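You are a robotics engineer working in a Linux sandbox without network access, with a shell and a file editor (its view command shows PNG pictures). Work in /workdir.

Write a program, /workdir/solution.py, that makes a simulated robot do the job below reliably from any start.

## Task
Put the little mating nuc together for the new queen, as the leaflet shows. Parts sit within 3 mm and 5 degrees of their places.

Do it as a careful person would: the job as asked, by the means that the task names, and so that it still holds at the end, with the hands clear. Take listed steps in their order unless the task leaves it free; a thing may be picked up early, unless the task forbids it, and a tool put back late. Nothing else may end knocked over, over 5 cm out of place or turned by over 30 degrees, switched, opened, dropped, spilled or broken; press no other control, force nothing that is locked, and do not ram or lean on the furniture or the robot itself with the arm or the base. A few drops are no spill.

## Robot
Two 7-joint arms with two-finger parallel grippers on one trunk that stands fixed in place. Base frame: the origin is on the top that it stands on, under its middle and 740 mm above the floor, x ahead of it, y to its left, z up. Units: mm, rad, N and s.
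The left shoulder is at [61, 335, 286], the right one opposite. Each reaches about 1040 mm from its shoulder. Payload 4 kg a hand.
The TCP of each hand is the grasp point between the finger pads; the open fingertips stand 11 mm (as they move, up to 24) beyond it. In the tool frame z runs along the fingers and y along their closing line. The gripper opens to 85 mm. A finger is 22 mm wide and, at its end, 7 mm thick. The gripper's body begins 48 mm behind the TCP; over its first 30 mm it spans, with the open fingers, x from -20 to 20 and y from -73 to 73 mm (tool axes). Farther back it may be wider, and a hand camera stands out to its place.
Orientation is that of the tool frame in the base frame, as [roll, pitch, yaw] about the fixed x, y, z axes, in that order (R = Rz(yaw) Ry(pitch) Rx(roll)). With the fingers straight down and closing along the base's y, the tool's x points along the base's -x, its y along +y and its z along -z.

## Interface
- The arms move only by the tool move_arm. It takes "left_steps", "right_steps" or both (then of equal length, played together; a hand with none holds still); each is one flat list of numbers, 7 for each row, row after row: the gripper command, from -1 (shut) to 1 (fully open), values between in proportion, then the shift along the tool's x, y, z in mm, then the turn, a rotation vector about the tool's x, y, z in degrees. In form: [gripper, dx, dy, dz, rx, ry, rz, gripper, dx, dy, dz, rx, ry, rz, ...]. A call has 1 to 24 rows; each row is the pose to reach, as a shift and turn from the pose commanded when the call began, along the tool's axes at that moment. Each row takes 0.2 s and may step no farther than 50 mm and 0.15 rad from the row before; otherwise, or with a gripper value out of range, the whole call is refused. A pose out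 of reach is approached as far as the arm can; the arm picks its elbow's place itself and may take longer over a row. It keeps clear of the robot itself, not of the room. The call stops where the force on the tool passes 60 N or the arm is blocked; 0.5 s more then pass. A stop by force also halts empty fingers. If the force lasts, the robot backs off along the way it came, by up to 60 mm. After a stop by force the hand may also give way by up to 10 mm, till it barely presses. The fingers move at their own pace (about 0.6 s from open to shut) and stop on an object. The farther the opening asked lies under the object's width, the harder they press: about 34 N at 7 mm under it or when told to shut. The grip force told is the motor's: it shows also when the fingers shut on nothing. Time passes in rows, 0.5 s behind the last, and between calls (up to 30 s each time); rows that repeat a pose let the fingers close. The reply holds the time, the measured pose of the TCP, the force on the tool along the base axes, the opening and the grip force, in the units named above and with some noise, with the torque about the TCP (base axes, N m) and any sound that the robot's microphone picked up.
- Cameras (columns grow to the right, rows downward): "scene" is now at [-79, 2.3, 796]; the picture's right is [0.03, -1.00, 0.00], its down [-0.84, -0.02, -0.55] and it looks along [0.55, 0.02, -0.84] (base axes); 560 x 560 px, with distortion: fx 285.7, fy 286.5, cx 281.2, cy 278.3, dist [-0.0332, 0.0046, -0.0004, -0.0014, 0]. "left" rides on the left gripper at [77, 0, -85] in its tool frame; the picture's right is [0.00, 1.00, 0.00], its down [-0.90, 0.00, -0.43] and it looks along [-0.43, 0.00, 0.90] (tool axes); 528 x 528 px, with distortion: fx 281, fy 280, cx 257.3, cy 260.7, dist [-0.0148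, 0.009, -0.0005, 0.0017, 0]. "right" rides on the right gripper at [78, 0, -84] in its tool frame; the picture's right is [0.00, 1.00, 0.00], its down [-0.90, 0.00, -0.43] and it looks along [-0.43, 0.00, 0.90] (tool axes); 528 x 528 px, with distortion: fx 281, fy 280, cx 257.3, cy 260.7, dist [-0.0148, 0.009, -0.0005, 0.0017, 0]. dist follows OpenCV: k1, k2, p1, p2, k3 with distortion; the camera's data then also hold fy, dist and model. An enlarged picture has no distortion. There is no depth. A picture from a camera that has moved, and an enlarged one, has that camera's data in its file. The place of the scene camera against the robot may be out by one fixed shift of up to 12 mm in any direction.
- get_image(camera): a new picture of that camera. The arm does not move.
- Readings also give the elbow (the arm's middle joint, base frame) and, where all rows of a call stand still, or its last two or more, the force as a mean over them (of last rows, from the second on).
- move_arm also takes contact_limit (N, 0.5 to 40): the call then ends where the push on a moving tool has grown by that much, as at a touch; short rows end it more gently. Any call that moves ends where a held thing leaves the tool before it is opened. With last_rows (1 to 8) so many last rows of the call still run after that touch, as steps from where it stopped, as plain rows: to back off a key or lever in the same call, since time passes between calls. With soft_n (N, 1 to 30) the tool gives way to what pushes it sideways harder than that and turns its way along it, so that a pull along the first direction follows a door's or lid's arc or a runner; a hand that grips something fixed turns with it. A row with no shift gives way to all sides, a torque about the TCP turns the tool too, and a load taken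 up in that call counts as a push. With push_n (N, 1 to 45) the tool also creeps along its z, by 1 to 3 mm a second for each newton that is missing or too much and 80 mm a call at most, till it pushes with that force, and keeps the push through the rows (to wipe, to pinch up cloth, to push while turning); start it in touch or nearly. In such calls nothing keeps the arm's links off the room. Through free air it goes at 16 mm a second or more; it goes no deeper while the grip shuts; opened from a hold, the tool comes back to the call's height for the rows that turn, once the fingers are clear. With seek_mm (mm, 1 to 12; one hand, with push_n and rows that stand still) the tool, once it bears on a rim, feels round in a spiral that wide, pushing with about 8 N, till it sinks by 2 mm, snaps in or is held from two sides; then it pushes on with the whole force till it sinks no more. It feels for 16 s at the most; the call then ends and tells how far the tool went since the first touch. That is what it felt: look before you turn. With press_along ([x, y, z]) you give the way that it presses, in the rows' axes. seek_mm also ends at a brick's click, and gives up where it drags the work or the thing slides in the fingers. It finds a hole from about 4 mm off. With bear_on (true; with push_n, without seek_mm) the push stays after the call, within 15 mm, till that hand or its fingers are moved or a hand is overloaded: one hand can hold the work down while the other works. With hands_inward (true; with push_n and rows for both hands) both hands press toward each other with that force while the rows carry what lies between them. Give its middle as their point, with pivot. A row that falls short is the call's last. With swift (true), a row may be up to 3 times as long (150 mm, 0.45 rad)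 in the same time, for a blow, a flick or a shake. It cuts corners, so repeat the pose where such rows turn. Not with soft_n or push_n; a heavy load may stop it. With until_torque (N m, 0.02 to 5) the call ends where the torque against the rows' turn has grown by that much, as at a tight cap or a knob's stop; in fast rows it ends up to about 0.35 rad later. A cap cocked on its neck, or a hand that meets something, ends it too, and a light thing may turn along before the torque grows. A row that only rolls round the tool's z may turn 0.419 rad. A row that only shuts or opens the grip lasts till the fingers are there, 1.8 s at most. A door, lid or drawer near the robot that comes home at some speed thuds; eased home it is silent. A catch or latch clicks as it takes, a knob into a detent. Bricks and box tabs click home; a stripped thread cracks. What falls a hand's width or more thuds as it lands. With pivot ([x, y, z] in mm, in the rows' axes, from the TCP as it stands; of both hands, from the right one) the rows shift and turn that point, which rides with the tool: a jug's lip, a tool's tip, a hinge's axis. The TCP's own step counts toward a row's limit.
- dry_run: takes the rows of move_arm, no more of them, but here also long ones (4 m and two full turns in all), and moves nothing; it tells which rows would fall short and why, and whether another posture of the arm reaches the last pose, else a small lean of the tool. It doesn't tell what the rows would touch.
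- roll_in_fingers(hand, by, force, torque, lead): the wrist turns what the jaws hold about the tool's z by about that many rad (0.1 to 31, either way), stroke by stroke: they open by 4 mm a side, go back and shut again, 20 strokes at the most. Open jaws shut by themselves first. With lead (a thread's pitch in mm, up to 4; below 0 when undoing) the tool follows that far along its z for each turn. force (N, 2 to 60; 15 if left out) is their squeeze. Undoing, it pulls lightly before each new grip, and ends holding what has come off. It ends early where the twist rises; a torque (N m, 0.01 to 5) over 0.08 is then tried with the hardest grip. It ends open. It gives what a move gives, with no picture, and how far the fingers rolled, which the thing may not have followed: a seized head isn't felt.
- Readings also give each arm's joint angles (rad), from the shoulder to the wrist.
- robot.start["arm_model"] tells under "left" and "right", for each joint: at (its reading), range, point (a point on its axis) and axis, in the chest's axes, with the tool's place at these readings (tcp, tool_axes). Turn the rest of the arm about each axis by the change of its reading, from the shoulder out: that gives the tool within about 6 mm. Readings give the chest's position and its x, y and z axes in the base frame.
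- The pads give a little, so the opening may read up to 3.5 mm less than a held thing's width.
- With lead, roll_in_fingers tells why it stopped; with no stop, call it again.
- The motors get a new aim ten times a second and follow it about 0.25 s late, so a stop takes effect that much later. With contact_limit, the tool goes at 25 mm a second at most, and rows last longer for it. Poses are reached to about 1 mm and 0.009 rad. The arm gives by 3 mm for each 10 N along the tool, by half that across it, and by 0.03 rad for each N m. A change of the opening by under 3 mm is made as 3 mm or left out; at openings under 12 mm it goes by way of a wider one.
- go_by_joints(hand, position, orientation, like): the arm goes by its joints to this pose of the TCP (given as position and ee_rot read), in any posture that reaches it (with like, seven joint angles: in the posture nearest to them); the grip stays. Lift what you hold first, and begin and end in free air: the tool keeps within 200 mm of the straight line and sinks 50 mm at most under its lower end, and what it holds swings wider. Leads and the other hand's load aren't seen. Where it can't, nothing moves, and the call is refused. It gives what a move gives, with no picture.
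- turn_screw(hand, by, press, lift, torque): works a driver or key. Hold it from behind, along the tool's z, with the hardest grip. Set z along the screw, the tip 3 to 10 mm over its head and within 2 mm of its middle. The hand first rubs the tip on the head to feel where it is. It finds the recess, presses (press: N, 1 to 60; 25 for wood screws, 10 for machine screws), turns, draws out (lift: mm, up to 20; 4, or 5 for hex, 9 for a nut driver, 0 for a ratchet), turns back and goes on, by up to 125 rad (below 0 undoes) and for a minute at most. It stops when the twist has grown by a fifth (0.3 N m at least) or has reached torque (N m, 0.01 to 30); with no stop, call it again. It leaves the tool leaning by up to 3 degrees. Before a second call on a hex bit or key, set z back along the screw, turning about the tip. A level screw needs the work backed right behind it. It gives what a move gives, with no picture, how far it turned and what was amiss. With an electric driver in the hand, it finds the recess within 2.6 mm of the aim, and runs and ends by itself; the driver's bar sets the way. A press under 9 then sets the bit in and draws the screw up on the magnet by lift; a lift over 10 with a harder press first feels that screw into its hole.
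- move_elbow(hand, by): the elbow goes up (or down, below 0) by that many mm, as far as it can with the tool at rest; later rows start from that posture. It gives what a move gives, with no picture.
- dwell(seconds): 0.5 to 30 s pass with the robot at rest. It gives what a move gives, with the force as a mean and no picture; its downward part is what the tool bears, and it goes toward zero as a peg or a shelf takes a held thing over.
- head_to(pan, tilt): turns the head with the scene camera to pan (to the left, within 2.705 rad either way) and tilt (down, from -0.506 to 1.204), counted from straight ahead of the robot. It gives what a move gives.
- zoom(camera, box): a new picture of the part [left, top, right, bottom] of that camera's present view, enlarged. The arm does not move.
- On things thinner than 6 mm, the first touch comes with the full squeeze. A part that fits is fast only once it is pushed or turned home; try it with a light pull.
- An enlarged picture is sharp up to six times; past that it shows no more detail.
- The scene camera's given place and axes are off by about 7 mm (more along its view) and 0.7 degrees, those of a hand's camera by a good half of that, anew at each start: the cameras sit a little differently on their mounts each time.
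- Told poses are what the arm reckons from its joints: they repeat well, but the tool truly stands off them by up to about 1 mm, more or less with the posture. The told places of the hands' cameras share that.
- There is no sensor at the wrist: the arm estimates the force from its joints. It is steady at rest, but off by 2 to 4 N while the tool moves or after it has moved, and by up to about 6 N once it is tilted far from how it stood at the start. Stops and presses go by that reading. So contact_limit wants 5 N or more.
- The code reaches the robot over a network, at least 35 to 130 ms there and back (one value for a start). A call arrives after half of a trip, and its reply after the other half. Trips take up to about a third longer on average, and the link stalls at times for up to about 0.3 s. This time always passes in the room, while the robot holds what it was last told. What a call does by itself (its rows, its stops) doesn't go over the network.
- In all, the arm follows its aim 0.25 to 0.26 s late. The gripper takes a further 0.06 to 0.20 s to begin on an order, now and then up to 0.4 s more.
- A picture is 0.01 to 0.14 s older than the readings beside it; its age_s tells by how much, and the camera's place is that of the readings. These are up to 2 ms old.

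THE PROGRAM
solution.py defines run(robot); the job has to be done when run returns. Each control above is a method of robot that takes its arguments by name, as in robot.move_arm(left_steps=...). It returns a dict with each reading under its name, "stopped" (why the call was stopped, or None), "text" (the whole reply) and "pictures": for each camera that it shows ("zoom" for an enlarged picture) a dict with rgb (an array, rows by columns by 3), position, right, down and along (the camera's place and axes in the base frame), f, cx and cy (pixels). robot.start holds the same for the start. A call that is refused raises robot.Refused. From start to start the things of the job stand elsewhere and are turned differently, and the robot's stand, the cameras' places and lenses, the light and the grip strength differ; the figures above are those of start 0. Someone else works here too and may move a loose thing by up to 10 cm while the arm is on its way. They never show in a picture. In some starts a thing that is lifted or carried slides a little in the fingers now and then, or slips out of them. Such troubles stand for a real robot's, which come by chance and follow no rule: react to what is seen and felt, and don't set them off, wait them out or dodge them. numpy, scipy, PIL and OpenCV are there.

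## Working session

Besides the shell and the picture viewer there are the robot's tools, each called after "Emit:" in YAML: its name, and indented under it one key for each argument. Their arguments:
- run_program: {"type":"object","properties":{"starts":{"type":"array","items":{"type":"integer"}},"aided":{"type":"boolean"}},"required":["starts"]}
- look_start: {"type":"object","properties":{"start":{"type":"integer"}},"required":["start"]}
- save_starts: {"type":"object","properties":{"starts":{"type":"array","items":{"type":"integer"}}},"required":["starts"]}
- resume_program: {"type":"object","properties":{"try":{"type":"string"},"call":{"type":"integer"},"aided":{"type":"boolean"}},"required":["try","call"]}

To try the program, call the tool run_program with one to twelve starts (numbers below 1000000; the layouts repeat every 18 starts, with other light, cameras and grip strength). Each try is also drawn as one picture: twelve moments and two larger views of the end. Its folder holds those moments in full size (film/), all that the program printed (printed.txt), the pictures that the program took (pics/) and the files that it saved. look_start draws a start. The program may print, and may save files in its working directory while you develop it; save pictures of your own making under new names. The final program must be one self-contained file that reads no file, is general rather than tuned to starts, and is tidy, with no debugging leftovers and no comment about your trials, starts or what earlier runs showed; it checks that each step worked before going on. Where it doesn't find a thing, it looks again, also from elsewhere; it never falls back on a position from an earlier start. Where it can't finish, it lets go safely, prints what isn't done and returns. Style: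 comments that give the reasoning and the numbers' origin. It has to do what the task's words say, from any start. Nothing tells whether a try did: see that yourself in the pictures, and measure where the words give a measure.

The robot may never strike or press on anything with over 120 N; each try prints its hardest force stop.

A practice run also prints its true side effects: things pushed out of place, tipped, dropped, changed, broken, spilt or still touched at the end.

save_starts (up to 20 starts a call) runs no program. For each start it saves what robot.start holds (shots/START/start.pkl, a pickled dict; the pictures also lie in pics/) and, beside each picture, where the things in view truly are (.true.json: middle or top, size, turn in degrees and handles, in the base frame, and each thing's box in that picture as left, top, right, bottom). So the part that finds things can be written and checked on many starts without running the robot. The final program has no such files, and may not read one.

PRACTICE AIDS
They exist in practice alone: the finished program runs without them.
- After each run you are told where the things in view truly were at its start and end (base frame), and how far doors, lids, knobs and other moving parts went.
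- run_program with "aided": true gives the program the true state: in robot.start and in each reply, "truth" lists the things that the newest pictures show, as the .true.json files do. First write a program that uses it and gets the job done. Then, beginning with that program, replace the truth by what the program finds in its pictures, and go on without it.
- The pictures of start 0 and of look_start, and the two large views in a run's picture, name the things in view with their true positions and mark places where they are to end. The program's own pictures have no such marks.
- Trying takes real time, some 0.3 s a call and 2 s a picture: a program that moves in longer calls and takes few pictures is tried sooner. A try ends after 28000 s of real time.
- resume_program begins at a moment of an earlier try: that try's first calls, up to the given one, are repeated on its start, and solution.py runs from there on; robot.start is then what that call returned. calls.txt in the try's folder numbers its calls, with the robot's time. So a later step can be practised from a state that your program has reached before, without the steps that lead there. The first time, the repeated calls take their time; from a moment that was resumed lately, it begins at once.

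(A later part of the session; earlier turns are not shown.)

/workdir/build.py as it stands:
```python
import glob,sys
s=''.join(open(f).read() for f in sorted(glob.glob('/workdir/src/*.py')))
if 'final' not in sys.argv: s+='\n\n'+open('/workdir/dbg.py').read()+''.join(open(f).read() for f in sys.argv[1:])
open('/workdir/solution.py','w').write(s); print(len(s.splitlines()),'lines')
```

View /workdir/m.png

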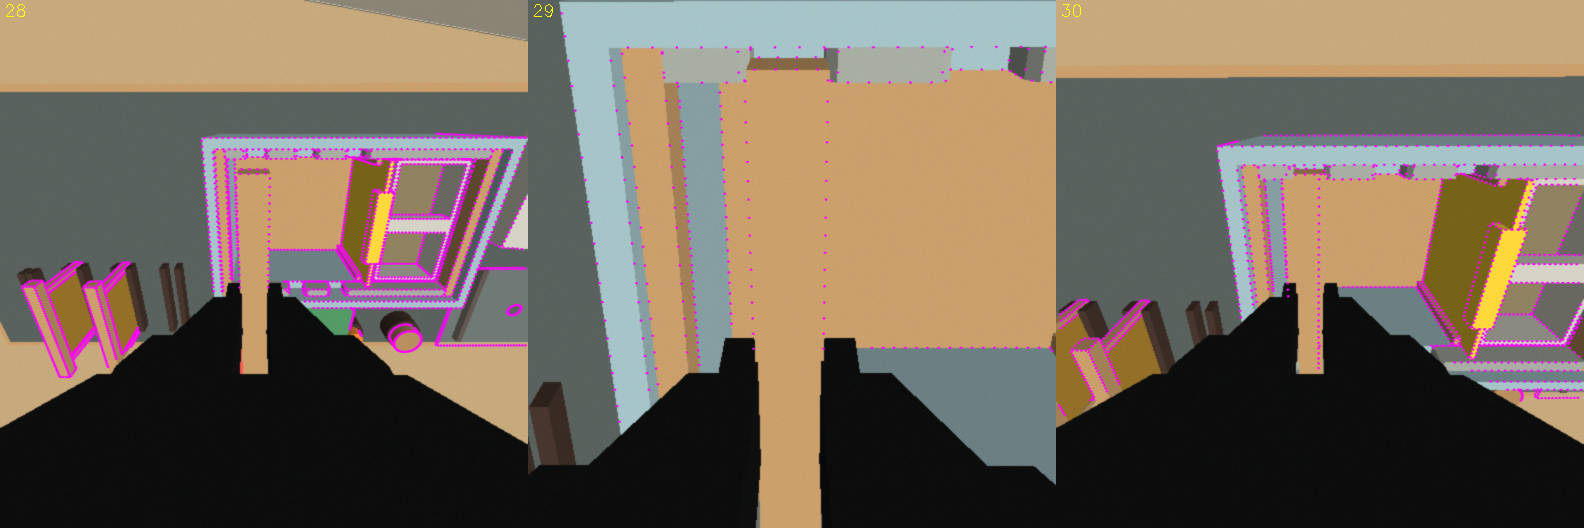

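```bash
cd /workdir && ls && wc -l src/*.py sim.py dbg.py build.py ov.py
```

```text
body.pkl
build.py
cal1.pkl
cal13.pkl
cal2.pkl
cal4.pkl
cal7.pkl
col.pkl
data.py
dbg.py
dev.py
dimfit.py
lib0.py
lib1.py
m.png
mont.py
mos.py
ov.py
pics
rect.py
runs
shots
sim.py
solution.py
src
start0
t1.py
t10.py
t11.py
t12.py
t2.py
t3.py
t4.py
t5.py
t6.py
t7.py
t8.py
t9.py
tab.py
    11 src/00_head.py
   247 src/a_geo.py
   122 src/b_parts.py
   266 src/c_view.py
   189 src/d_find.py
    88 src/e_arm.py
   100 src/f_grips.py
   236 src/g_cell.py
   168 src/h_watch.py
   388 src/i_job.py
   155 sim.py
    83 dbg.py
     4 build.py
    26 ov.py
  2083 total
```

```bash
cd /workdir && cat src/00_head.py src/a_geo.py src/b_parts.py
```

```text
import heapq
import itertools
from contextlib import contextmanager
from functools import cached_property, lru_cache

import cv2
import numpy as np
from scipy.spatial import ConvexHull
from scipy.spatial.transform import Rotation


# ---------------------------------------------------------------- poses (4 x 4 matrices, mm)

EX, EY, EZ = np.eye(3)
RANDOM = np.random.default_rng(1)


def unit(v):
    v = np.asarray(v, float)
    return v / (np.linalg.norm(v, axis=-1, keepdims=True) + 1e-12)


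def pose(p=(0, 0, 0), R=None):
    T = np.eye(4)
    T[:3, 3] = p
    if R is not None:
        T[:3, :3] = R
    return T


def rot(vector):
    return cv2.Rodrigues(np.asarray(vector, float))[0]


def rotvec(R):
    return Rotation.from_matrix(R[:3, :3]).as_rotvec()


def turn(axis, degrees):
    return pose(R=rot(unit(axis) * np.radians(degrees)))


def shift(x=0.0, y=0.0, z=0.0):
    return pose((x, y, z))


def inv(T):
    return pose(-T[:3, :3].T @ T[:3, 3], T[:3, :3].T)


def apply(T, points):
    return np.asarray(points) @ T[:3, :3].T + T[:3, 3]


def angle(A, B):
    """Degrees between the orientations of two poses."""
    return np.degrees(np.arccos(np.clip((np.sum(A[:3, :3] * B[:3, :3]) - 1) / 2, -1, 1)))


def apart(A, B):
    return np.linalg.norm(A[:3, 3] - B[:3, 3])


def heading(T):
    return np.degrees(np.arctan2(T[1, 0], T[0, 0]))


def tilt(T):
    return np.degrees(np.arccos(np.clip(T[2, 2], -1, 1)))


def nudged(T, step):
    """T shifted by step[:3] and turned about its own origin by step[3:], both in the parent's axes."""
    return pose(T[:3, 3] + step[:3], rot(step[3:]) @ T[:3, :3])


def step_between(A, B):
    return np.concatenate([B[:3, 3] - A[:3, 3], rotvec(B[:3, :3] @ A[:3, :3].T)])


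def even_directions(count):
    z, a = 1 - (2 * np.arange(count) + 1) / count, np.arange(count) * np.pi * (3 - np.sqrt(5))
    return np.c_[np.sqrt(1 - z * z) * np.cos(a), np.sqrt(1 - z * z) * np.sin(a), z]


DIRECTIONS = even_directions(150)


# ---------------------------------------------------------------- shapes made of convex solids

class Solid:
    """A convex solid between two matching polygons; round ones show no creases along their side."""

    def __init__(self, low, high, colour, round_=False):
        self.low, self.high = np.array(low, float), np.array(high, float)
        self.colour, self.round = colour, round_
        self.corners = np.vstack([self.low, self.high])
        middle = self.corners.mean(0)
        anchors = np.vstack([self.low, self.low[:1], self.high[:1]])
        cap = np.cross(self.low[1] - self.low[0], self.low[2] - self.low[1])
        normals = unit(np.vstack([np.cross(np.roll(self.low, -1, 0) - self.low, self.high - self.low), cap, cap]))
        self.normals = normals * np.sign(np.sum(normals * (anchors - middle), 1))[:, None]
        self.offsets = np.sum(self.normals * anchors, 1)

    def edges(self):
        """Each edge as (start, end, normal of one face, normal of the other, is it a crease)."""
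        n, N = len(self.low), self.normals
        for i in range(n):
            j = (i + 1) % n
            yield self.low[i], self.low[j], N[i], N[n], True
            yield self.high[i], self.high[j], N[i], N[n + 1], True
            yield self.low[i], self.high[i], N[i], N[i - 1], not self.round

    def skin(self, gap):
        """Points spread over the faces, about gap apart, and the normal at each."""
        def spread(length):
            count = max(1, int(round(length / gap)))
            return (np.arange(count) + 0.5) / count

        n, points, normals = len(self.low), [], []
        for i in range(n):
            a, b, c, d = self.low[i], self.low[(i + 1) % n], self.high[i], self.high[(i + 1) % n]
            side = np.linalg.norm(b - a)
            if self.round and i % max(1, int(gap / side)):
                continue
            for u in spread(side):
                for v in spread(np.linalg.norm(c - a)):
                    points.append((a + u * (b - a)) * (1 - v) + (c + u * (d - c)) * v)
                    normals.append(self.normals[i])
        for ring, normal in ((self.low, self.normals[n]), (self.high, self.normals[n + 1])):
            e1 = unit(ring[1] - ring[0])
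            e2 = np.cross(normal, e1)
            u, v = (ring - ring[0]) @ e1, (ring - ring[0]) @ e2
            for a in u.min() + spread(np.ptp(u)) * np.ptp(u):
                for b in v.min() + spread(np.ptp(v)) * np.ptp(v):
                    p = ring[0] + a * e1 + b * e2
                    if np.all(self.normals @ p - self.offsets < 1e-6):
                        points.append(p)
                        normals.append(normal)
        return np.array(points), np.array(normals)


def box(x0, x1, y0, y1, z0, z1, colour=None):
    ring = [(x0, y0), (x1, y0), (x1, y1), (x0, y1)]
    return Solid([(x, y, z0) for x, y in ring], [(x, y, z1) for x, y in ring], colour)


def cone(r0, r1, z0, z1, colour=None, x=0.0, y=0.0, sides=24):
    a = np.arange(sides) * 2 * np.pi / sides
    low, high = ([(x + r * np.cos(t), y + r * np.sin(t), z) for t in a] for r, z in ((r0, z0), (r1, z1)))
    return Solid(low, high, colour, round_=True)


class Shape:
    """A union of solids, with sample points along its edges and over its skin."""

    def __init__(self, solids, gap=3.0, holes=(), clear=False):
        self.solids, self.gap, self.holes, self.clear = solids, gap, holes, clear
        self.normals = np.vstack([s.normals for s in solids]).astype(np.float32)
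        self.offsets = np.concatenate([s.offsets for s in solids]).astype(np.float32)
        self.firsts = np.cumsum([0] + [len(s.offsets) for s in solids[:-1]])
        self.corners = np.vstack([s.corners for s in solids])
        self.low, self.high = self.corners.min(0), self.corners.max(0)
        self.middle = (self.low + self.high) / 2
        self.radius = np.linalg.norm(self.corners - self.middle, axis=1).max()

    def distances(self, points):
        """For each point and solid: how far outside the point is (a lower bound; below 0 inside)."""
        return np.maximum.reduceat(points.astype(np.float32) @ self.normals.T - self.offsets, self.firsts, axis=1)

    def distance(self, points):
        return self.distances(points).min(1)

    def entries(self, starts, ends, inset=0.0):
        """For each line and solid: at which share of the line it enters the solid, or inf."""
        first = np.atleast_2d(starts).astype(np.float32) @ self.normals.T - self.offsets + np.float32(inset)
        rate = ends.astype(np.float32) @ self.normals.T - self.offsets + np.float32(inset) - first
        rate[np.abs(rate) < 1e-6] = 1e-6
        cross = -first / rate
        enter = np.maximum(np.maximum.reduceat(np.where(rate < 0, cross, 0), self.firsts, axis=1), 0)
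        leave = np.minimum(np.minimum.reduceat(np.where(rate > 0, cross, 1), self.firsts, axis=1), 1)
        return np.where(enter < leave, enter, np.inf)

    def hides(self, eye, points, inset=0.15):
        """Which of the points does the shape hide from the eye?"""
        return self.entries(eye, points, inset).min(1) < np.inf

    def colour_on(self, starts, ends):
        """The number of the first colour that each line meets, or -1."""
        entries = self.entries(starts, ends)
        numbers = np.array([COLOUR_NUMBER[s.colour] for s in self.solids])
        return np.where(entries.min(1) < np.inf, numbers[entries.argmin(1)], -1)

    @cached_property
    def edges(self):
        """Samples along the edges, without the seams where solids of one colour join."""
        rows = []
        for solid in self.solids:
            for a, b, n1, n2, crease in solid.edges():
                count = max(1, int(round(np.linalg.norm(b - a) / self.gap)))
                rows += [(a + (k + 0.5) / count * (b - a), unit(b - a), n1, n2, crease, solid.colour)
                         for k in range(count)]
        points, along, n1, n2, crease, colour = (np.array(c) for c in zip(*rows))
        alike = colour[:, None] == np.array([s.colour for s in self.solids])
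        keep = self.distance(points) > -0.05
        for side in (n1 - 0.5 * n2, n2 - 0.5 * n1):
            keep &= ~np.any((self.distances(points + 0.3 * side) < 0) & alike, axis=1) | ~crease
        edges = dict(points=points[keep], along=along[keep], n1=n1[keep], n2=n2[keep], crease=crease[keep],
                     colour=colour[keep])
        for x, y, z, r in self.holes:
            a = np.linspace(0, 2 * np.pi, int(4 * np.pi * r / self.gap), endpoint=False)
            out = np.c_[np.cos(a), np.sin(a), 0 * a]
            ring = dict(points=(x, y, z) + r * out, along=np.cross(EZ, out), n1=np.tile(EZ, (len(a), 1)), n2=-out,
                        crease=np.ones(len(a), bool), colour=np.full(len(a), self.solids[0].colour))
            edges = {key: np.concatenate([edges[key], ring[key]]) for key in edges}
        return edges

    @cached_property
    def skin(self):
        """Samples over the faces that are open to the air."""
        parts = [s.skin(2 * self.gap) for s in self.solids]
        points, normals = (np.vstack(c) for c in zip(*parts))
        colour = np.concatenate([[COLOUR_NUMBER[s.colour]] * len(p) for s, (p, _) in zip(self.solids, parts)])
        keep = self.distance(points + 0.3 * normals) > 0
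        return dict(points=points[keep], normals=normals[keep], colour=colour[keep])

    @cached_property
    def spots(self):
        """A few skin samples, and how much of the shape's picture each stands for when seen from each direction."""
        pick = RANDOM.permutation(len(self.skin["points"]))[:int(100 + self.radius / 2)]
        points, normals, colour = (self.skin[key][pick] for key in ("points", "normals", "colour"))
        shares = np.array([np.maximum(normals @ d, 0) * ~self.hides(points + 1000 * d, points) for d in DIRECTIONS])
        return points, colour, (shares / shares.sum(1).max()).astype(np.float32)

    @cached_property
    def hull(self):
        corners = self.corners[ConvexHull(self.corners).vertices]
        return corners[np.unique(np.argmax(DIRECTIONS[::4] @ (corners - self.middle).T, 1))]

    @cached_property
    def probes(self):
        """Points enough to tell whether the shape touches something."""
        edge = self.edges["points"]
        return np.vstack([self.corners, edge[::max(1, len(edge) // 200)]])

    @cached_property
    def rests(self):
        """The turns in which the shape can lie on a flat top."""
        weight = self.skin["points"].mean(0)
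        turns = []
        for plane in np.unique(np.round(ConvexHull(self.corners).equations, 4), axis=0):
            R = Rotation.align_vectors([-EZ], [plane[:3]])[0].as_matrix()
            foot = self.corners[self.corners @ plane[:3] + plane[3] > -0.1] @ R.T
            if cv2.pointPolygonTest(cv2.convexHull(foot[:, :2].astype(np.float32)), tuple(R[:2] @ weight), True) > 1:
                turns.append(R)
        return np.array(turns)


# ---------------------------------------------------------------- the parts
# Sizes in mm, measured in close pictures. Each part's origin is the middle of its underside as it stands in the nuc.

# A colour is: log(red / green) and log(blue / green), both against the board's grey mat, the spread of each, and the
# range of the mean log level from deep shade to full light. "lit" is the same stuff on a face that is open to the sky.
COLOURS = {
    "mat": (0.00, 0.00, 0.045, 0.04, 3.9, 4.95), "rack": (0.33, -0.10, 0.16, 0.09, 2.8, 4.5),
    "blue": (-0.08, 0.06, 0.05, 0.045, 4.2, 5.6), "blue lit": (-0.07, 0.06, 0.04, 0.04, 5.15, 5.6),
    "white": (0.09, -0.02, 0.05, 0.06, 4.6, 5.7), "white lit": (0.09, -0.01, 0.045, 0.04, 5.2, 5.7),
    "paper": (0.12, -0.07, 0.05, 0.07, 4.4, 5.6), "steel": (0.05, -0.02, 0.09, 0.09, 3.9, 5.5),
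    "wood": (0.31, -0.33, 0.08, 0.09, 3.7, 5.4), "handle": (0.38, -0.35, 0.06, 0.08, 4.3, 5.3),
    "cork": (0.32, -0.34, 0.06, 0.07, 4.1, 5.3), "fondant": (0.18, -0.23, 0.05, 0.07, 4.0, 5.2),
    "comb": (0.34, -0.88, 0.11, 0.22, 3.6, 5.1), "yellow": (0.25, -1.15, 0.09, 0.32, 3.8, 5.4),
    "red": (1.03, -0.06, 0.22, 0.11, 3.5, 5.2), "green": (-0.50, -0.35, 0.18, 0.10, 3.4, 5.1),
    "orange": (0.62, -0.85, 0.12, 0.24, 3.9, 5.2), "black": (0.04, 0.03, 0.10, 0.08, 2.0, 4.35),
    "clear": (0.01, 0.02, 0.11, 0.11, 4.5, 5.6),
}
COLOUR_NUMBER = {name: i for i, name in enumerate(COLOURS)}
COLOUR_TABLE = np.array(list(COLOURS.values()), np.float32)

MAT = 9.0  # the top of the board's mat
NOTCHES = (-72, -36, 0)  # along the body, for the frames
GROOVE = 26.1  # for the excluder
CHANNEL = 48  # to either side, on the outer wall, for the slides
FEED_HOLE, CELL_HOLE = 63, -18  # along the crown board


def prism(ring, axis, a, b, colour=None):
    """A polygon, given in the two other axes, drawn out along an axis from a to b."""
    return Solid(np.insert(np.array(ring, float), axis, a, 1), np.insert(np.array(ring, float), axis, b, 1), colour)


def body_shape():
    solids = [box(-94, 94, -54, 54, 0, 12, "wood")]
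    for s in (1, -1):
        solids += [box(-108, 108, s * 61, s * 68, 0, 107, "blue"), box(s * 101, s * 108, -61, 61, 0, 107, "blue"),
                   box(-101, 101, s * 54, s * 61, 0, 85, "blue"), box(s * 94, s * 101, -54, 54, 0, 85, "blue"),
                   box(s * 94, s * 101, -61, 61, 85, 99, "wood"),
                   box(s * CHANNEL - 25, s * CHANNEL + 25, -75.6, -68, 4, 8, "steel")]
        for a, b in zip([-94] + [x + 6.75 for x in NOTCHES], [x - 6.75 for x in NOTCHES] + [94]):
            tooth = [(a, 85), (b, 85), (b, 96), (b - 2 * (b < 94), 99), (a + 2 * (a > -94), 99), (a, 96)]
            solids.append(prism(tooth, 1, s * 54, s * 61, "steel"))
        for k in (1, -1):
            solids += [box(GROOVE + k * 2.25, GROOVE + k * 6.1, s * 48, s * 54, 12, 84.5, "wood"),
                       box(s * CHANNEL + k * 25, s * CHANNEL + k * 29, -75.6, -68, 4, 49, "steel"),
                       box(s * CHANNEL + k * 19, s * CHANNEL + k * 25, -75.6, -72.6, 8, 49, "steel")]
    return Shape(solids, 4)


def board_shape():
    """The board that the parts are laid out on, with its racks."""
    solids = [box(-430, 430, -160, 160, 0, 8.5, "wood"), box(-423, 423, -153, 153, 8.5, MAT, "mat"),
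              cone(16.2, 16.2, MAT, 31, "rack", 50, -120), cone(21.2, 21.2, MAT, 31, "rack", 118, -120)]
    for s in (1, -1):
        solids += [box(x + s * 5.2, x + s * 12.2, -122, -28, MAT, 25, "rack") for x in (-175, -233, -291)]
        solids += [box(x - 23, x + 23, -115 + s * 2.2, -115 + s * 10, MAT, 28, "rack") for x in (-95, -20)]
        solids += [box(-349 + s * 2, -349 + s * 9, -115, -35, MAT, 25, "rack"),
                   box(275 + s * 66.8, 275 + s * 73.2, -143, -33, MAT, 19, "rack")]
    return Shape(solids, 8)


def slide_shape(colour):
    return Shape([box(-24, 24, -1.5, 1.5, 0, 74, colour), box(-7, 7, -22.3, -1.5, 60, 74, colour)], 2)


BODY, BOARD = body_shape(), board_shape()
LEAFLET = Shape([prism([(-96, 1), (-94, 0), (41, 264), (39, 265)], 0, -210, 210, "paper"),
                 box(-210, 210, -96, 96, 0, 2, "paper")], 10)
MAST = Shape([cone(55, 55, 0, 850, x=-15, sides=12)], 30)  # it carries the scene camera
FRAME = Shape([box(-6, 6, -60, 60, 66, 78, "wood"), box(-4, 4, -43, 43, 0, 7, "wood"),
               box(-2, 2, -43, 43, 7, 66, "comb"), *(box(-4, 4, s * 43, s * 48.5, 0, 66, "wood") for s in (1, -1))])
EXCLUDER = Shape([box(-1.5, 1.5, -53, 53, 0, 85, "yellow"), box(-6, 6, -30, 30, 75, 85, "yellow")])
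FEEDER = Shape([box(-25, 25, -49, 49, 0, 46, "fondant"), box(-25, 25, -6, 6, 62, 74, "white"),
                *(box(s * 25, s * 28, -52, 52, 0, 74, "white") for s in (1, -1)),
                *(box(-25, 25, s * 49, s * 52, 0, 74, "white") for s in (1, -1))])
RED, GREEN = slide_shape("red"), slide_shape("green")
CROWN = Shape([box(-100, 100, -60, 60, 0, 3, "clear"), cone(7.5, 7.5, 3, 17, "black", 20)], 4,
              holes=[(CELL_HOLE, 0, 3, 8), (FEED_HOLE, 0, 3, 13)], clear=True)
PLUG = Shape([cone(5, 7.5, 0, 6, "orange"), cone(7.5, 7.5, 6, 19.5, "orange"), cone(12, 12, 19.5, 33, "orange")], 2)
CORK = Shape([cone(11, 12, 0, 9, "cork"), cone(17, 17, 9, 22, "cork")], 2)
ROOF = Shape([box(-115, 115, -75, 75, 0, 32.5, "white"), box(-40, 40, -7, 7, 32.5, 52.5, "handle")], 5)


# ---------------------------------------------------------------- the gripper

def fingertip(opening):
    """How far the fingertips stand beyond the TCP: 11 mm when open, and they swing on links of 57.5 mm."""
    return 11 + np.sqrt(57.5 ** 2 - (37 - (85 - opening) / 2) ** 2) - 44


@lru_cache(None)
def gripper_shape(opening, whole=True):
    """The gripper in its tool frame, as the other hand's camera shows it; not whole: what its own camera sees."""
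    w, tip = opening / 2, fingertip(opening)
    solids = []
    for s in (1, -1):
        for half, ring in ((11, [(0, 0), (6.5, 0), (6.5, -39), (0, -39)]),
                           (8, [(6.5, -7), (12.5, -7), (27, -39), (6.5, -39)]),
                           (14.5, [(0, -39), (27, -39), (33, -52), (33, -60), (0, -60)])):
            solids.append(prism([(s * (w + y), tip + z) for y, z in ring], 0, -half, half))
    links = [(w + 33, tip - 60), (max(w + 34, 68), -68), (max(w + 33, 68), -95)]
    solids.append(prism(links + [(-y, z) for y, z in links[::-1]], 0, -20, 20))
    if whole:
        solids += [cone(41, 41, -185, -90, sides=12), box(-54, -28, -17, 17, -122, -75),
                   box(38, 96, -21, 21, -122, -77), box(0, 74, -46, 46, -182, -143)]
    return Shape(solids)


@lru_cache(None)
def gripper_probes(opening):
    """Points over the gripper, and the room that each wants: none at the fingers, more where the model is coarse."""
    points, room = [], []
    for i, solid in enumerate(gripper_shape(opening).solids):
        gap, wanted = (4, 0) if i in (0, 3) else (7, 0) if i < 6 else (14, 2) if i == 6 else (22, 8)
        some = [a + (b - a) * np.linspace(0, 1, int(np.linalg.norm(b - a) / gap) + 2)[:-1, None]
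                for a, b, *_ in solid.edges()]
        some = np.vstack(some + [solid.corners, solid.skin(1.5 * gap)[0]])
        points.append(some)
        room.append(np.full(len(some), wanted))
    return np.vstack(points), np.concatenate(room)
```

```bash
cd /workdir && cat src/c_view.py src/d_find.py
```

```text
# ---------------------------------------------------------------- pictures, and fitting shapes to their edges

class Thing:
    """A shape and its pose: in the base frame, or in that of its holder, which is a hand's name or another thing."""

    def __init__(self, shape, T=None, holder=None, slack=0):
        self.shape, self.T, self.holder = shape, T, holder
        self.slack = slack  # extra room to keep from it, where its pose is known only roughly

    @property
    def held(self):
        return isinstance(self.holder, str)

    def frame(self, tools=None):
        return tools[self.holder] if self.held else np.eye(4) if self.holder is None else self.holder.T

    def place(self, tools=None):
        return self.frame(tools) @ self.T


class Camera:
    """What is learnt about a camera: how it sits on its mount against what is told, and how it shows the mat."""

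    def __init__(self, name):
        self.name, self.mount, self.cast = name, np.eye(4), np.array([-0.08, -0.04, 0], np.float32)


def sample(image, pixels):
    pixels = pixels.astype(np.float32)
    return cv2.remap(image, pixels[..., 0], pixels[..., 1], cv2.INTER_LINEAR, borderMode=cv2.BORDER_CONSTANT)


def likeness(tints, numbers):
    """How much like the numbered colours these tints are, from 0 to 1."""
    u, v, spread_u, spread_v, low, high = np.moveaxis(COLOUR_TABLE[numbers], -1, 0)
    level = tints[..., 2]
    off = ((tints[..., 0] - u) / spread_u) ** 2 + ((tints[..., 1] - v) / spread_v) ** 2
    off += ((level - np.clip(level, low, high)) / 0.1) ** 2
    return 1 / (1 + (off / 4) ** 2)


def covered(eye, points, things, tools, balls=None, inset=0.15):
    """Which points (base frame) do these things and balls hide from the eye?"""
    way = points - eye

    def passes(centres, radii):
        nearest = np.clip(way @ (centres - eye).T / np.sum(way * way, 1)[:, None], 0, 1)[..., None] * way[:, None]
        return np.any(np.linalg.norm(nearest - (centres - eye), axis=2) < radii, axis=1)

    hidden = np.zeros(len(points), bool) if balls is None else passes(balls[:, :3], balls[:, 3])
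    for thing in things:
        T = thing.place(tools)
        maybe = ~hidden & passes(apply(T, thing.shape.middle[None]), thing.shape.radius)
        if maybe.any() and not thing.shape.clear:
            hidden[maybe] = thing.shape.hides(apply(inv(T), eye), apply(inv(T), points[maybe]), inset)
    return hidden


class View:
    """A picture without distortion, with the hands' poses, their openings and the arms (as balls) at that time."""

    def __init__(self, picture, camera, tools=None, openings=None, balls=None):
        self.camera, self.tools, self.openings, self.balls = camera, tools or {}, openings, balls
        self.f, self.centre = picture["f"], np.array([picture["cx"], picture["cy"]]) - 0.5  # told from a pixel's corner
        self.rgb = np.ascontiguousarray(picture["rgb"])
        if "dist" in picture:
            K = np.array([[self.f, 0, self.centre[0]], [0, picture["fy"], self.centre[1]], [0, 0, 1]])
            square = K.copy()
            square[1, 1] = self.f
            self.rgb = cv2.undistort(self.rgb, K, np.array(picture["dist"], float), None, square)
        axes = np.array([picture["right"], picture["down"], picture["along"]]).T
        self.told = pose(picture["position"], Rotation.from_matrix(axes).as_matrix())
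        self.size = np.array(self.rgb.shape[1::-1])

    @property
    def T(self):
        return self.told @ self.camera.mount

    def project(self, points):
        T = self.T
        local = (points - T[:3, 3]) @ T[:3, :3]
        depth = np.maximum(local[..., 2], 1.0)
        return self.centre + self.f * local[..., :2] / depth[..., None], depth

    def contains(self, pixels):
        return np.all((pixels > 2) & (pixels < self.size - 3), axis=-1)

    def rays(self, pixels):
        local = np.concatenate([(pixels - self.centre) / self.f, np.ones(np.shape(pixels)[:-1] + (1,))], -1)
        return unit(local @ self.T[:3, :3].T)

    @cached_property
    def smooth(self):
        return cv2.GaussianBlur(self.rgb.astype(np.float32), (0, 0), 0.8)

    @cached_property
    def slopes(self):
        """Colour change per pixel, to the right and downward."""
        return cv2.Sobel(self.smooth, -1, 1, 0, scale=1 / 8), cv2.Sobel(self.smooth, -1, 0, 1, scale=1 / 8)

    def tints(self, pixels=None):
        """The colours at these pixels (or at all), in the terms of COLOURS."""
        level = np.log((self.smooth if pixels is None else sample(self.smooth, pixels)) + 8)
        return level @ np.array([[1, 0, 1 / 3], [-1, -1, 1 / 3], [0, 1, 1 / 3]], np.float32) - self.camera.cast

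    def grippers(self):
        return [Thing(gripper_shape(round(self.openings[h]), h != self.camera.name), T) for h, T in self.tools.items()]

    def hidden(self, points, things):
        """Which points lie behind one of these things or the robot? The grippers are taken 1 mm larger, so that their
        edges are not mistaken for a part's."""
        eye = self.T[:3, 3]
        return (covered(eye, points, things, self.tools, self.balls)
                | covered(eye, points, self.grippers(), self.tools, inset=-1.0))

    def outline(self, thing, others):
        """Numbers of the thing's edge samples that this picture can show."""
        edges, T = thing.shape.edges, thing.place(self.tools)
        eye = apply(inv(T), self.T[:3, 3])
        to_eye = unit(eye - edges["points"])
        a, b = np.sum(to_eye * edges["n1"], 1), np.sum(to_eye * edges["n2"], 1)
        shown = (a * b < 0) | (edges["crease"] & (np.minimum(a, b) > 0))
        shown &= np.abs(np.sum(to_eye * edges["along"], 1)) < 0.97
        points = apply(T, edges["points"])
        numbers = np.flatnonzero(shown & self.contains(self.project(points)[0]))
        return numbers[~self.hidden(points[numbers], list(others)) & ~thing.shape.hides(eye, edges["points"][numbers])]

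    def skin_tints(self, thing, others):
        """The tints at the thing's visible skin samples, and the colours that belong there."""
        skin, T = thing.shape.skin, thing.place(self.tools)
        eye = apply(inv(T), self.T[:3, 3])
        points = apply(T, skin["points"])
        pixels = self.project(points)[0]
        facing = np.sum(skin["normals"] * unit(eye - skin["points"]), 1) > 0.15
        numbers = np.flatnonzero(facing & self.contains(pixels))
        numbers = numbers[::len(numbers) // 400 + 1]
        numbers = numbers[~self.hidden(points[numbers], others) & ~thing.shape.hides(eye, skin["points"][numbers])]
        if not len(numbers):
            return np.zeros((0, 3)), numbers
        return self.tints(pixels[numbers, None])[:, 0], skin["colour"][numbers]


class Match:
    """For each visible edge sample of a thing: the picture's four strongest edges that run beside it."""

    def __init__(self, view, thing, others, reach):
        self.view, self.thing = view, thing
        self.numbers = view.outline(thing, others)
        self.count = len(self.numbers)
        if not self.count:
            return
        edges, T = thing.shape.edges, thing.place(view.tools)
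        self.points = edges["points"][self.numbers]
        world = apply(T, self.points)
        self.pixels, depth = view.project(world)
        along = unit(view.project(world + edges["along"][self.numbers] @ T[:3, :3].T)[0] - self.pixels)
        self.across = along[:, ::-1] * (1, -1)
        self.mm = depth / view.f
        half = int(np.clip(reach / np.median(self.mm), 3, 60)) + 1
        line = self.pixels[:, None] + np.arange(-half, half + 1)[None, :, None] * self.across[:, None]
        gx, gy = (sum(sample(g, line + k * along[:, None]) for k in (-1.5, 0, 1.5)) / 3 for g in view.slopes)
        cx, cy = self.across.T[:, :, None, None].astype(np.float32)
        strength = np.linalg.norm(gx * cx + gy * cy, axis=2)
        slanted = np.linalg.norm(gy * cx - gx * cy, axis=2)
        before, here, after = strength[:, :-2], strength[:, 1:-1], strength[:, 2:]
        peaks = np.where((here >= before) & (here > after) & (slanted[:, 1:-1] < 0.6 * here), here, 0)
        peaks /= sample(view.smooth, line[:, 1:-1]).mean(2) + 25  # so that shade hides no edge
        best = np.argsort(-peaks, axis=1)[:, :4]
        before, here, after, peaks = (np.take_along_axis(a, best, 1) for a in (before, here, after, peaks))
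        self.found = best + 1 - half + np.clip((after - before) / (2 * (2 * here - before - after) + 1e-9), -1, 1)
        # A slope of 0.012 a pixel is the grain of the pictures; from about 0.05 on an edge is beyond doubt.
        self.trust = np.clip((peaks - 0.012) / 0.04, 0, 1) * (0.6 + 0.4 * peaks / (peaks[:, :1] + 1e-9))
        self.trust *= 0.1 + 0.9 * self.right_colours(T, depth)

    def right_colours(self, T, depth):
        """An edge counts where the part's colour lies on the part's side, and not beyond its outline."""
        view, shape = self.view, self.thing.shape
        eye, sides = view.T[:3, 3], (2, -2)
        ends = [eye + view.rays(self.pixels + k * self.across) * 3 * depth[:, None] for k in sides]
        wanted = [shape.colour_on(apply(inv(T), eye), apply(inv(T), e))[:, None] for e in ends]
        tints = [view.tints(self.pixels[:, None] + (self.found + k)[..., None] * self.across[:, None]) for k in sides]
        right = np.ones_like(self.found)
        for mine, opposite, tint, beyond in zip(wanted, wanted[::-1], tints, tints[::-1]):
            if shape.clear:  # a clear sheet lightens whatever lies behind it
                right *= np.where((mine == COLOUR_NUMBER["clear"]) & (opposite < 0), 0.3 + 0.7 * (
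                    (tint[..., 2] > beyond[..., 2]) | (beyond[..., 2] > 5.1)), 1)
                continue
            outside = np.where(opposite < 0, 1, 1 - 0.6 * likeness(tint, opposite))
            right *= np.where(mine < 0, outside, 0.15 + 0.85 * likeness(tint, mine))
        return right

    def misses(self, spread):
        """For each sample: mm from the model's edge to the likeliest edge of the picture, and its weight."""
        pixels = self.view.project(apply(self.thing.place(self.view.tools), self.points))[0]
        miss = (self.found - np.sum((pixels - self.pixels) * self.across, 1)[:, None]) * self.mm[:, None]
        spread = np.maximum(spread, 0.8 * self.mm)[:, None]
        weight = self.trust * np.exp(-0.5 * (miss / spread) ** 2)
        pick = np.arange(self.count), weight.argmax(1)
        return miss[pick], weight[pick]

    def gradients(self):
        """How the misses shrink with a step of the thing, and with a step of the camera on its mount."""
        view, thing = self.view, self.thing
        T, C = thing.place(view.tools), view.T
        world = apply(T, self.points)
        local = (world - C[:3, 3]) @ C[:3, :3]
        g = np.c_[self.across, -np.sum(self.across * local[:, :2], 1) / local[:, 2]]
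        of_camera = -np.c_[g, np.cross(local, g)]
        parent = thing.frame(view.tools)[:3, :3]
        g, lever = g @ C[:3, :3].T @ parent, (world - apply(T, thing.shape.middle)) @ parent
        return np.c_[g, np.cross(lever, g)], of_camera


def fit(views, things, others=(), reaches=(6, 3, 1.5), priors=None, cameras=()):
    """Move the things, and the given cameras on their mounts, till the shapes' edges lie on the pictures' edges.

    reaches: how far off (mm) edges are sought, round by round. priors: for a thing, the pose that is expected and six
    standard deviations (mm and rad, about its middle).
    """
    priors = priors or {}
    size = 6 * (len(things) + len(cameras))
    middles = [pose(t.shape.middle) for t in things]
    for reach in reaches:
        matches = [(i, Match(view, thing, [t for t in (*things, *others) if t is not thing], reach))
                   for view in views for i, thing in enumerate(things)]
        for spread in reach * np.array([0.6, 0.45, 0.3, 0.2]):
            H, b = np.zeros((size, size)), np.zeros(size)
            for i, match in matches:
                if not match.count:
                    continue
                miss, weight = match.misses(spread)
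                J = np.zeros((match.count, size))
                J[:, 6 * i:6 * i + 6], of_camera = match.gradients()
                if match.view.camera in cameras:
                    k = 6 * (len(things) + cameras.index(match.view.camera))
                    J[:, k:k + 6] = of_camera
                # Neighbouring samples err together, so each counts for less than its own precision.
                weight = weight / (0.3 + 2 * match.mm + spread) ** 2
                H += J.T @ (J * weight[:, None])
                b += J.T @ (weight * miss)
            pulls = [(step_between(t.T @ m, priors[t][0] @ m), priors[t][1]) if t in priors
                     else (np.zeros(6), [10] * 3 + [0.2] * 3) for t, m in zip(things, middles)]
            # The task tells how far off the cameras are: about 4 mm and 0.4 degrees, the scene camera more.
            pulls += [(step_between(c.mount, np.eye(4)), np.repeat((10, 0.012) if c.name == "scene" else (3, 0.005), 3))
                      for c in cameras]
            for i, (pull, sigma) in enumerate(pulls):
                block = np.arange(6 * i, 6 * i + 6)
                H[block, block] += 1 / np.square(sigma)
                b[block] += pull / np.square(sigma)
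            steps = np.linalg.solve(H, b).reshape(-1, 6)
            for thing, middle, step in zip(things, middles, steps):
                thing.T = nudged(thing.T @ middle, step) @ inv(middle)
            for camera, step in zip(cameras, steps[len(things):]):
                camera.mount = camera.mount @ pose(step[:3], rot(step[3:]))


def agreement(views, thing, others=(), within=0.8):
    """How well the pictures bear a thing out, from 0 to 1: the share of its edge that is found (within so many mm)
    times the share of its skin that has the right colour. Ten samples' worth of doubt is added to each."""
    others = [t for t in others if t is not thing]
    matches = [Match(view, thing, others, 2 * within) for view in views]
    found = np.concatenate([m.misses(within)[1] for m in matches if m.count] + [np.zeros(10)])
    like = np.concatenate([likeness(*view.skin_tints(thing, others)) for view in views] + [np.full(10, 0.5)])
    return found.mean() * like.mean()


# ---------------------------------------------------------------- searching pictures for a shape

def painted(view, things):
    """What these things and the robot put into every second pixel of a picture: distances and colour numbers."""
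    rays = view.rays(np.stack(np.meshgrid(*(np.arange(0, n, 2) for n in view.size)), -1)).astype(np.float32)
    depth, colour = np.full(rays.shape[:2], np.inf, np.float32), np.full(rays.shape[:2], -1)
    for thing in [t for t in things if not t.shape.clear] + view.grippers():
        T = thing.place(view.tools)
        eye = apply(inv(T), view.T[:3, 3])
        for solid in thing.shape.solids:
            pixels = view.project(apply(T, solid.corners))[0] / 2
            (x0, y0), (x1, y1) = np.clip([pixels.min(0), pixels.max(0) + 2], 0, 9999).astype(int)
            rate = rays[y0:y1, x0:x1] @ (T[:3, :3] @ solid.normals.T).astype(np.float32) + 1e-9
            cross = (solid.offsets - solid.normals @ eye).astype(np.float32) / rate
            enter = np.where(rate < 0, cross, 0).max(-1)
            hit = (enter < np.where(rate > 0, cross, np.inf).min(-1)) & (enter < depth[y0:y1, x0:x1])
            depth[y0:y1, x0:x1][hit] = enter[hit]
            colour[y0:y1, x0:x1][hit] = COLOUR_NUMBER.get(solid.colour, -1)
    for *centre, radius in () if view.balls is None else view.balls:
        way = centre - view.T[:3, 3]
        depth[rays @ way > np.sqrt(max(way @ way - radius ** 2, 0))] = 0
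    return rays, depth, colour


class Clues:
    """How much each pixel of a picture speaks for or against a shape's colours, given the things already known."""

    def __init__(self, view, shape, known):
        self.view, self.shape = view, shape
        self.rays, self.depth, colour = painted(view, known)
        tints = view.tints()[::2, ::2]
        explained = np.where(colour == COLOUR_NUMBER["paper"], 1, likeness(tints, colour) * (colour >= 0))
        explained = cv2.dilate(explained.astype(np.float32), np.ones((2, 2)))
        self.colours, self.layer = np.unique(shape.spots[1], return_inverse=True)
        like = np.stack([likeness(tints, c) for c in self.colours])
        self.gain, self.loss = like * (1 - 0.9 * explained) * (self.depth > 100), 0.5 * (1 - like)
        self.any_gain = self.gain.max(0)

    def cells(self, pixels):
        x, y = np.moveaxis(np.clip(pixels / 2 + 0.5, 0, np.array(self.depth.shape[::-1]) - 1).astype(int), -1, 0)
        return y, x

    def scores(self, R, p):
        """For many poses at once: the share of the shape's picture with the right colour, less that with a wrong one.
        Where the colour goes on beyond the outline, it belongs to something larger and counts less."""
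        view, (points, _, shares) = self.view, self.shape.spots
        eye = view.T[:3, 3]
        way = np.einsum("nij,ni->nj", R, eye - p) - self.shape.middle
        world = points @ R.transpose(0, 2, 1) + p[:, None]
        pixels = view.project(world)[0]
        y, x = self.cells(pixels)
        open_ = view.contains(pixels) & (np.linalg.norm(world - eye, axis=2) < self.depth[y, x] + 8)
        weight = shares[np.argmax(way @ DIRECTIONS.T, 1)] * open_
        rim = view.project(self.shape.hull @ R.transpose(0, 2, 1) + p[:, None])[0]
        rim = rim[np.arange(len(p))[:, None], np.argmax(rim @ COMPASS.T, 1)]
        around = np.concatenate([rim, (rim + np.roll(rim, 1, 1)) / 2], 1)
        around += unit(around - around.mean(1, keepdims=True)) * (2 + 6 * view.f / np.linalg.norm(way, axis=1))[:, None, None]
        beyond = self.any_gain[self.cells(around)].mean(1)
        return (np.sum(weight * self.gain[self.layer, y, x], 1) * (1 - beyond)
                - np.sum(weight * self.loss[self.layer, y, x], 1))

    def guesses(self, R, heights):
        """Places for the shape in these turns and at these heights that put a spot of it on a pixel of its colour."""
        points, _, shares = self.shape.spots
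        spot = RANDOM.choice(len(points), len(R), p=shares.sum(0, float) / shares.sum(dtype=float))
        rays = np.zeros((len(R), 3))
        for layer, gain in enumerate(self.gain):
            chance = (cv2.blur(gain, (2, 2)) ** 3 * (self.rays[..., 2] < -0.25)).ravel().astype(float) + 1e-12
            some = self.layer[spot] == layer
            rays[some] = self.rays.reshape(-1, 3)[RANDOM.choice(len(chance), some.sum(), p=chance / chance.sum())]
        lever, eye = np.einsum("nij,nj->ni", R, points[spot]), self.view.T[:3, 3]
        return eye + rays * ((heights + lever[:, 2] - eye[2]) / np.minimum(rays[:, 2], -0.1))[:, None] - lever


COMPASS = np.array([(np.cos(a), np.sin(a)) for a in np.arange(8) * np.pi / 4])


def search(shape, views, known, stands_on=None, near=None, around=130, wanted=6):
    """The likeliest rough poses of a shape: upright on a top of a given height, or else in any turn.

    Guesses from the pixels of its colours climb in random steps; a guess that lies flat on the mat stays flat.
    """
    clues = [Clues(view, shape, known) for view in views]

    def lowest(R):
        return (shape.hull @ R.transpose(0, 2, 1))[..., 2].min(1)

    def score(R, p):
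        middle = p + R @ shape.middle
        fair = (p[:, 2] + lowest(R) > -3) & (np.abs(middle[:, :2] - (450, 0)) < (550, 800)).all(1)  # within reach
        if near is not None:
            fair &= np.linalg.norm(middle[:, :2] - near[:2], axis=1) < around + shape.radius
        return np.where(fair, sum(c.scores(R, p) for c in clues), -9)

    def distinct(R, p, scores, count, mm, degrees):
        middles, taken, free = p + R @ shape.middle, [], np.ones(len(p), bool)
        while len(taken) < count and free.any():
            i = np.flatnonzero(free)[scores[free].argmax()]
            taken.append(i)
            free &= ((np.linalg.norm(middles - middles[i], axis=1) > mm)
                     | (np.sum(R * R[i], (1, 2)) < 1 + 2 * np.cos(np.radians(degrees))))
        return np.array(taken)

    count = 4000
    kind = RANDOM.integers(0, 3 if stands_on is None else 1, count)  # upright, lying, or anyhow
    R = np.where((kind == 1)[:, None, None], shape.rests[RANDOM.integers(0, len(shape.rests), count)], np.eye(3))
    R = Rotation.from_euler("z", RANDOM.uniform(0, 2 * np.pi, (count, 1))).as_matrix() @ R
    flat = kind < 2
    R[~flat] = Rotation.random(np.sum(~flat), RANDOM).as_matrix()
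    flat &= (RANDOM.random(count) < 0.7) | (stands_on is not None)
    heights = (MAT if stands_on is None else stands_on) + ~flat * 110 * RANDOM.random(count) ** 3 - lowest(R)
    p = np.vstack([c.guesses(R[k], heights[k]) for c, k in zip(clues, np.array_split(np.arange(count), len(clues)))])
    scores = score(R, p)
    for keep, size in zip((100, 80, 60, 50, 40, 30, 24, 20, 16, 14, 12, 12), np.geomspace(0.3, 0.02, 12)):
        best = distinct(R, p, scores, keep, 0.4 * shape.radius, 35)
        parents = np.repeat(best, 800 // keep)
        R, p, flat = R[parents], p[parents], flat[parents]
        steps = RANDOM.normal(0, size, (len(p), 6)) * RANDOM.uniform(0.2, 1.3, (len(p), 2)).repeat(3, 1)
        steps[flat, 2:5], steps[::800 // keep] = 0, 0
        middles = p + R @ shape.middle + steps[:, :3] * 0.7 * shape.radius
        R = Rotation.from_rotvec(1.5 * steps[:, 3:]).as_matrix() @ R
        p = middles - R @ shape.middle
        scores = score(R, p)
    return [pose(p[i], R[i]) for i in distinct(R, p, scores, wanted, 0.4 * shape.radius, 35)]


def balance(view, things=()):
    """Learn a camera's colour cast from the mat: from where it is known to lie, else from the commonest dark grey."""
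    rays, _, colour = painted(view, things)
    tints = view.tints()[::2, ::2]
    if things:
        tints = tints[colour == COLOUR_NUMBER["mat"]]
    else:
        ground = view.T[:2, 3] + rays[..., :2] * (view.T[2, 3] / np.maximum(-rays[..., 2:], 0.01))
        tints = tints[(np.abs(ground - (500, 0)) < (250, 400)).all(-1)]
    tints = tints[(np.abs(tints - (0, 0, 4.5)) < (0.15, 0.15, 0.4)).all(1), :2]
    if len(tints) > 200:
        some = tints[::len(tints) // 200]
        close = np.linalg.norm(some[:, None] - some, axis=2) < 0.025
        view.camera.cast[:2] += some[close[close.sum(1).argmax()]].mean(0)


def search_board(view):
    """The two ways round in which the board's rectangle covers the most grey mat and the least bare wood."""
    best = -np.inf, None
    grid = np.stack([*np.meshgrid(np.arange(-800, 800, 5), np.arange(-600, 600, 5)), np.full((240, 320), MAT)], -1)
    middle = shift(450)
    tints = view.tints(view.project(apply(middle, grid))[0])
    evidence = (likeness(tints, COLOUR_NUMBER["mat"]) - (tints[..., 0] - tints[..., 1] > 0.35)).astype(np.float32)
    for degrees in range(180):
        T = turn(EZ, degrees)
        turned = sample(evidence, (apply(T, grid)[..., :2] - grid[0, 0, :2]) / 5)
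        cover = cv2.blur(turned, (846 // 5, 306 // 5), borderType=cv2.BORDER_CONSTANT)
        if cover.max() > best[0]:
            best = cover.max(), middle @ T @ shift(*grid.reshape(-1, 3)[cover.argmax(), :2])
    return [best[1], best[1] @ turn(EZ, 180)]


def gap_between(thing, others):
    """The narrowest gap from a resting thing to the others and the table; below 0 where it would reach into one."""
    points = apply(thing.T, thing.shape.probes)
    gaps = [points[:, 2].min()]
    for other in others:
        if other is not thing and other.holder is not thing and not other.held:
            T = other.place()
            gaps.append(other.shape.distance(apply(inv(T), points)).min())
            gaps.append(thing.shape.distance(apply(inv(thing.T) @ T, other.shape.probes)).min())
    return min(gaps)


def standing(T, give=1.0):
    """A prior for fit: the thing stands level at this pose's height, give or take so many mm."""
    return shift(*T[:3, 3]) @ turn(EZ, heading(T)), [50, 50, give, 0.003, 0.003, 0.5]


def best_of(thing, poses, views, others, reaches=(8, 4, 2, 1.2), within=0.8, prior=None):
    """Fit the thing from each of these poses and leave it at the best; the results as (score, pose), best first."""
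    results = []
    for thing.T in poses:
        fit(views, [thing], others, reaches, prior and {thing: prior(thing.T)})
        score = agreement(views, thing, others, within)
        if prior is None:  # a resting thing neither floats nor sinks into another
            score /= 1 + (gap_between(thing, others) / (5 * within)) ** 4
        results.append((score, thing.T))
    results.sort(key=lambda result: -result[0])
    thing.T = results[0][1]
    return results
```

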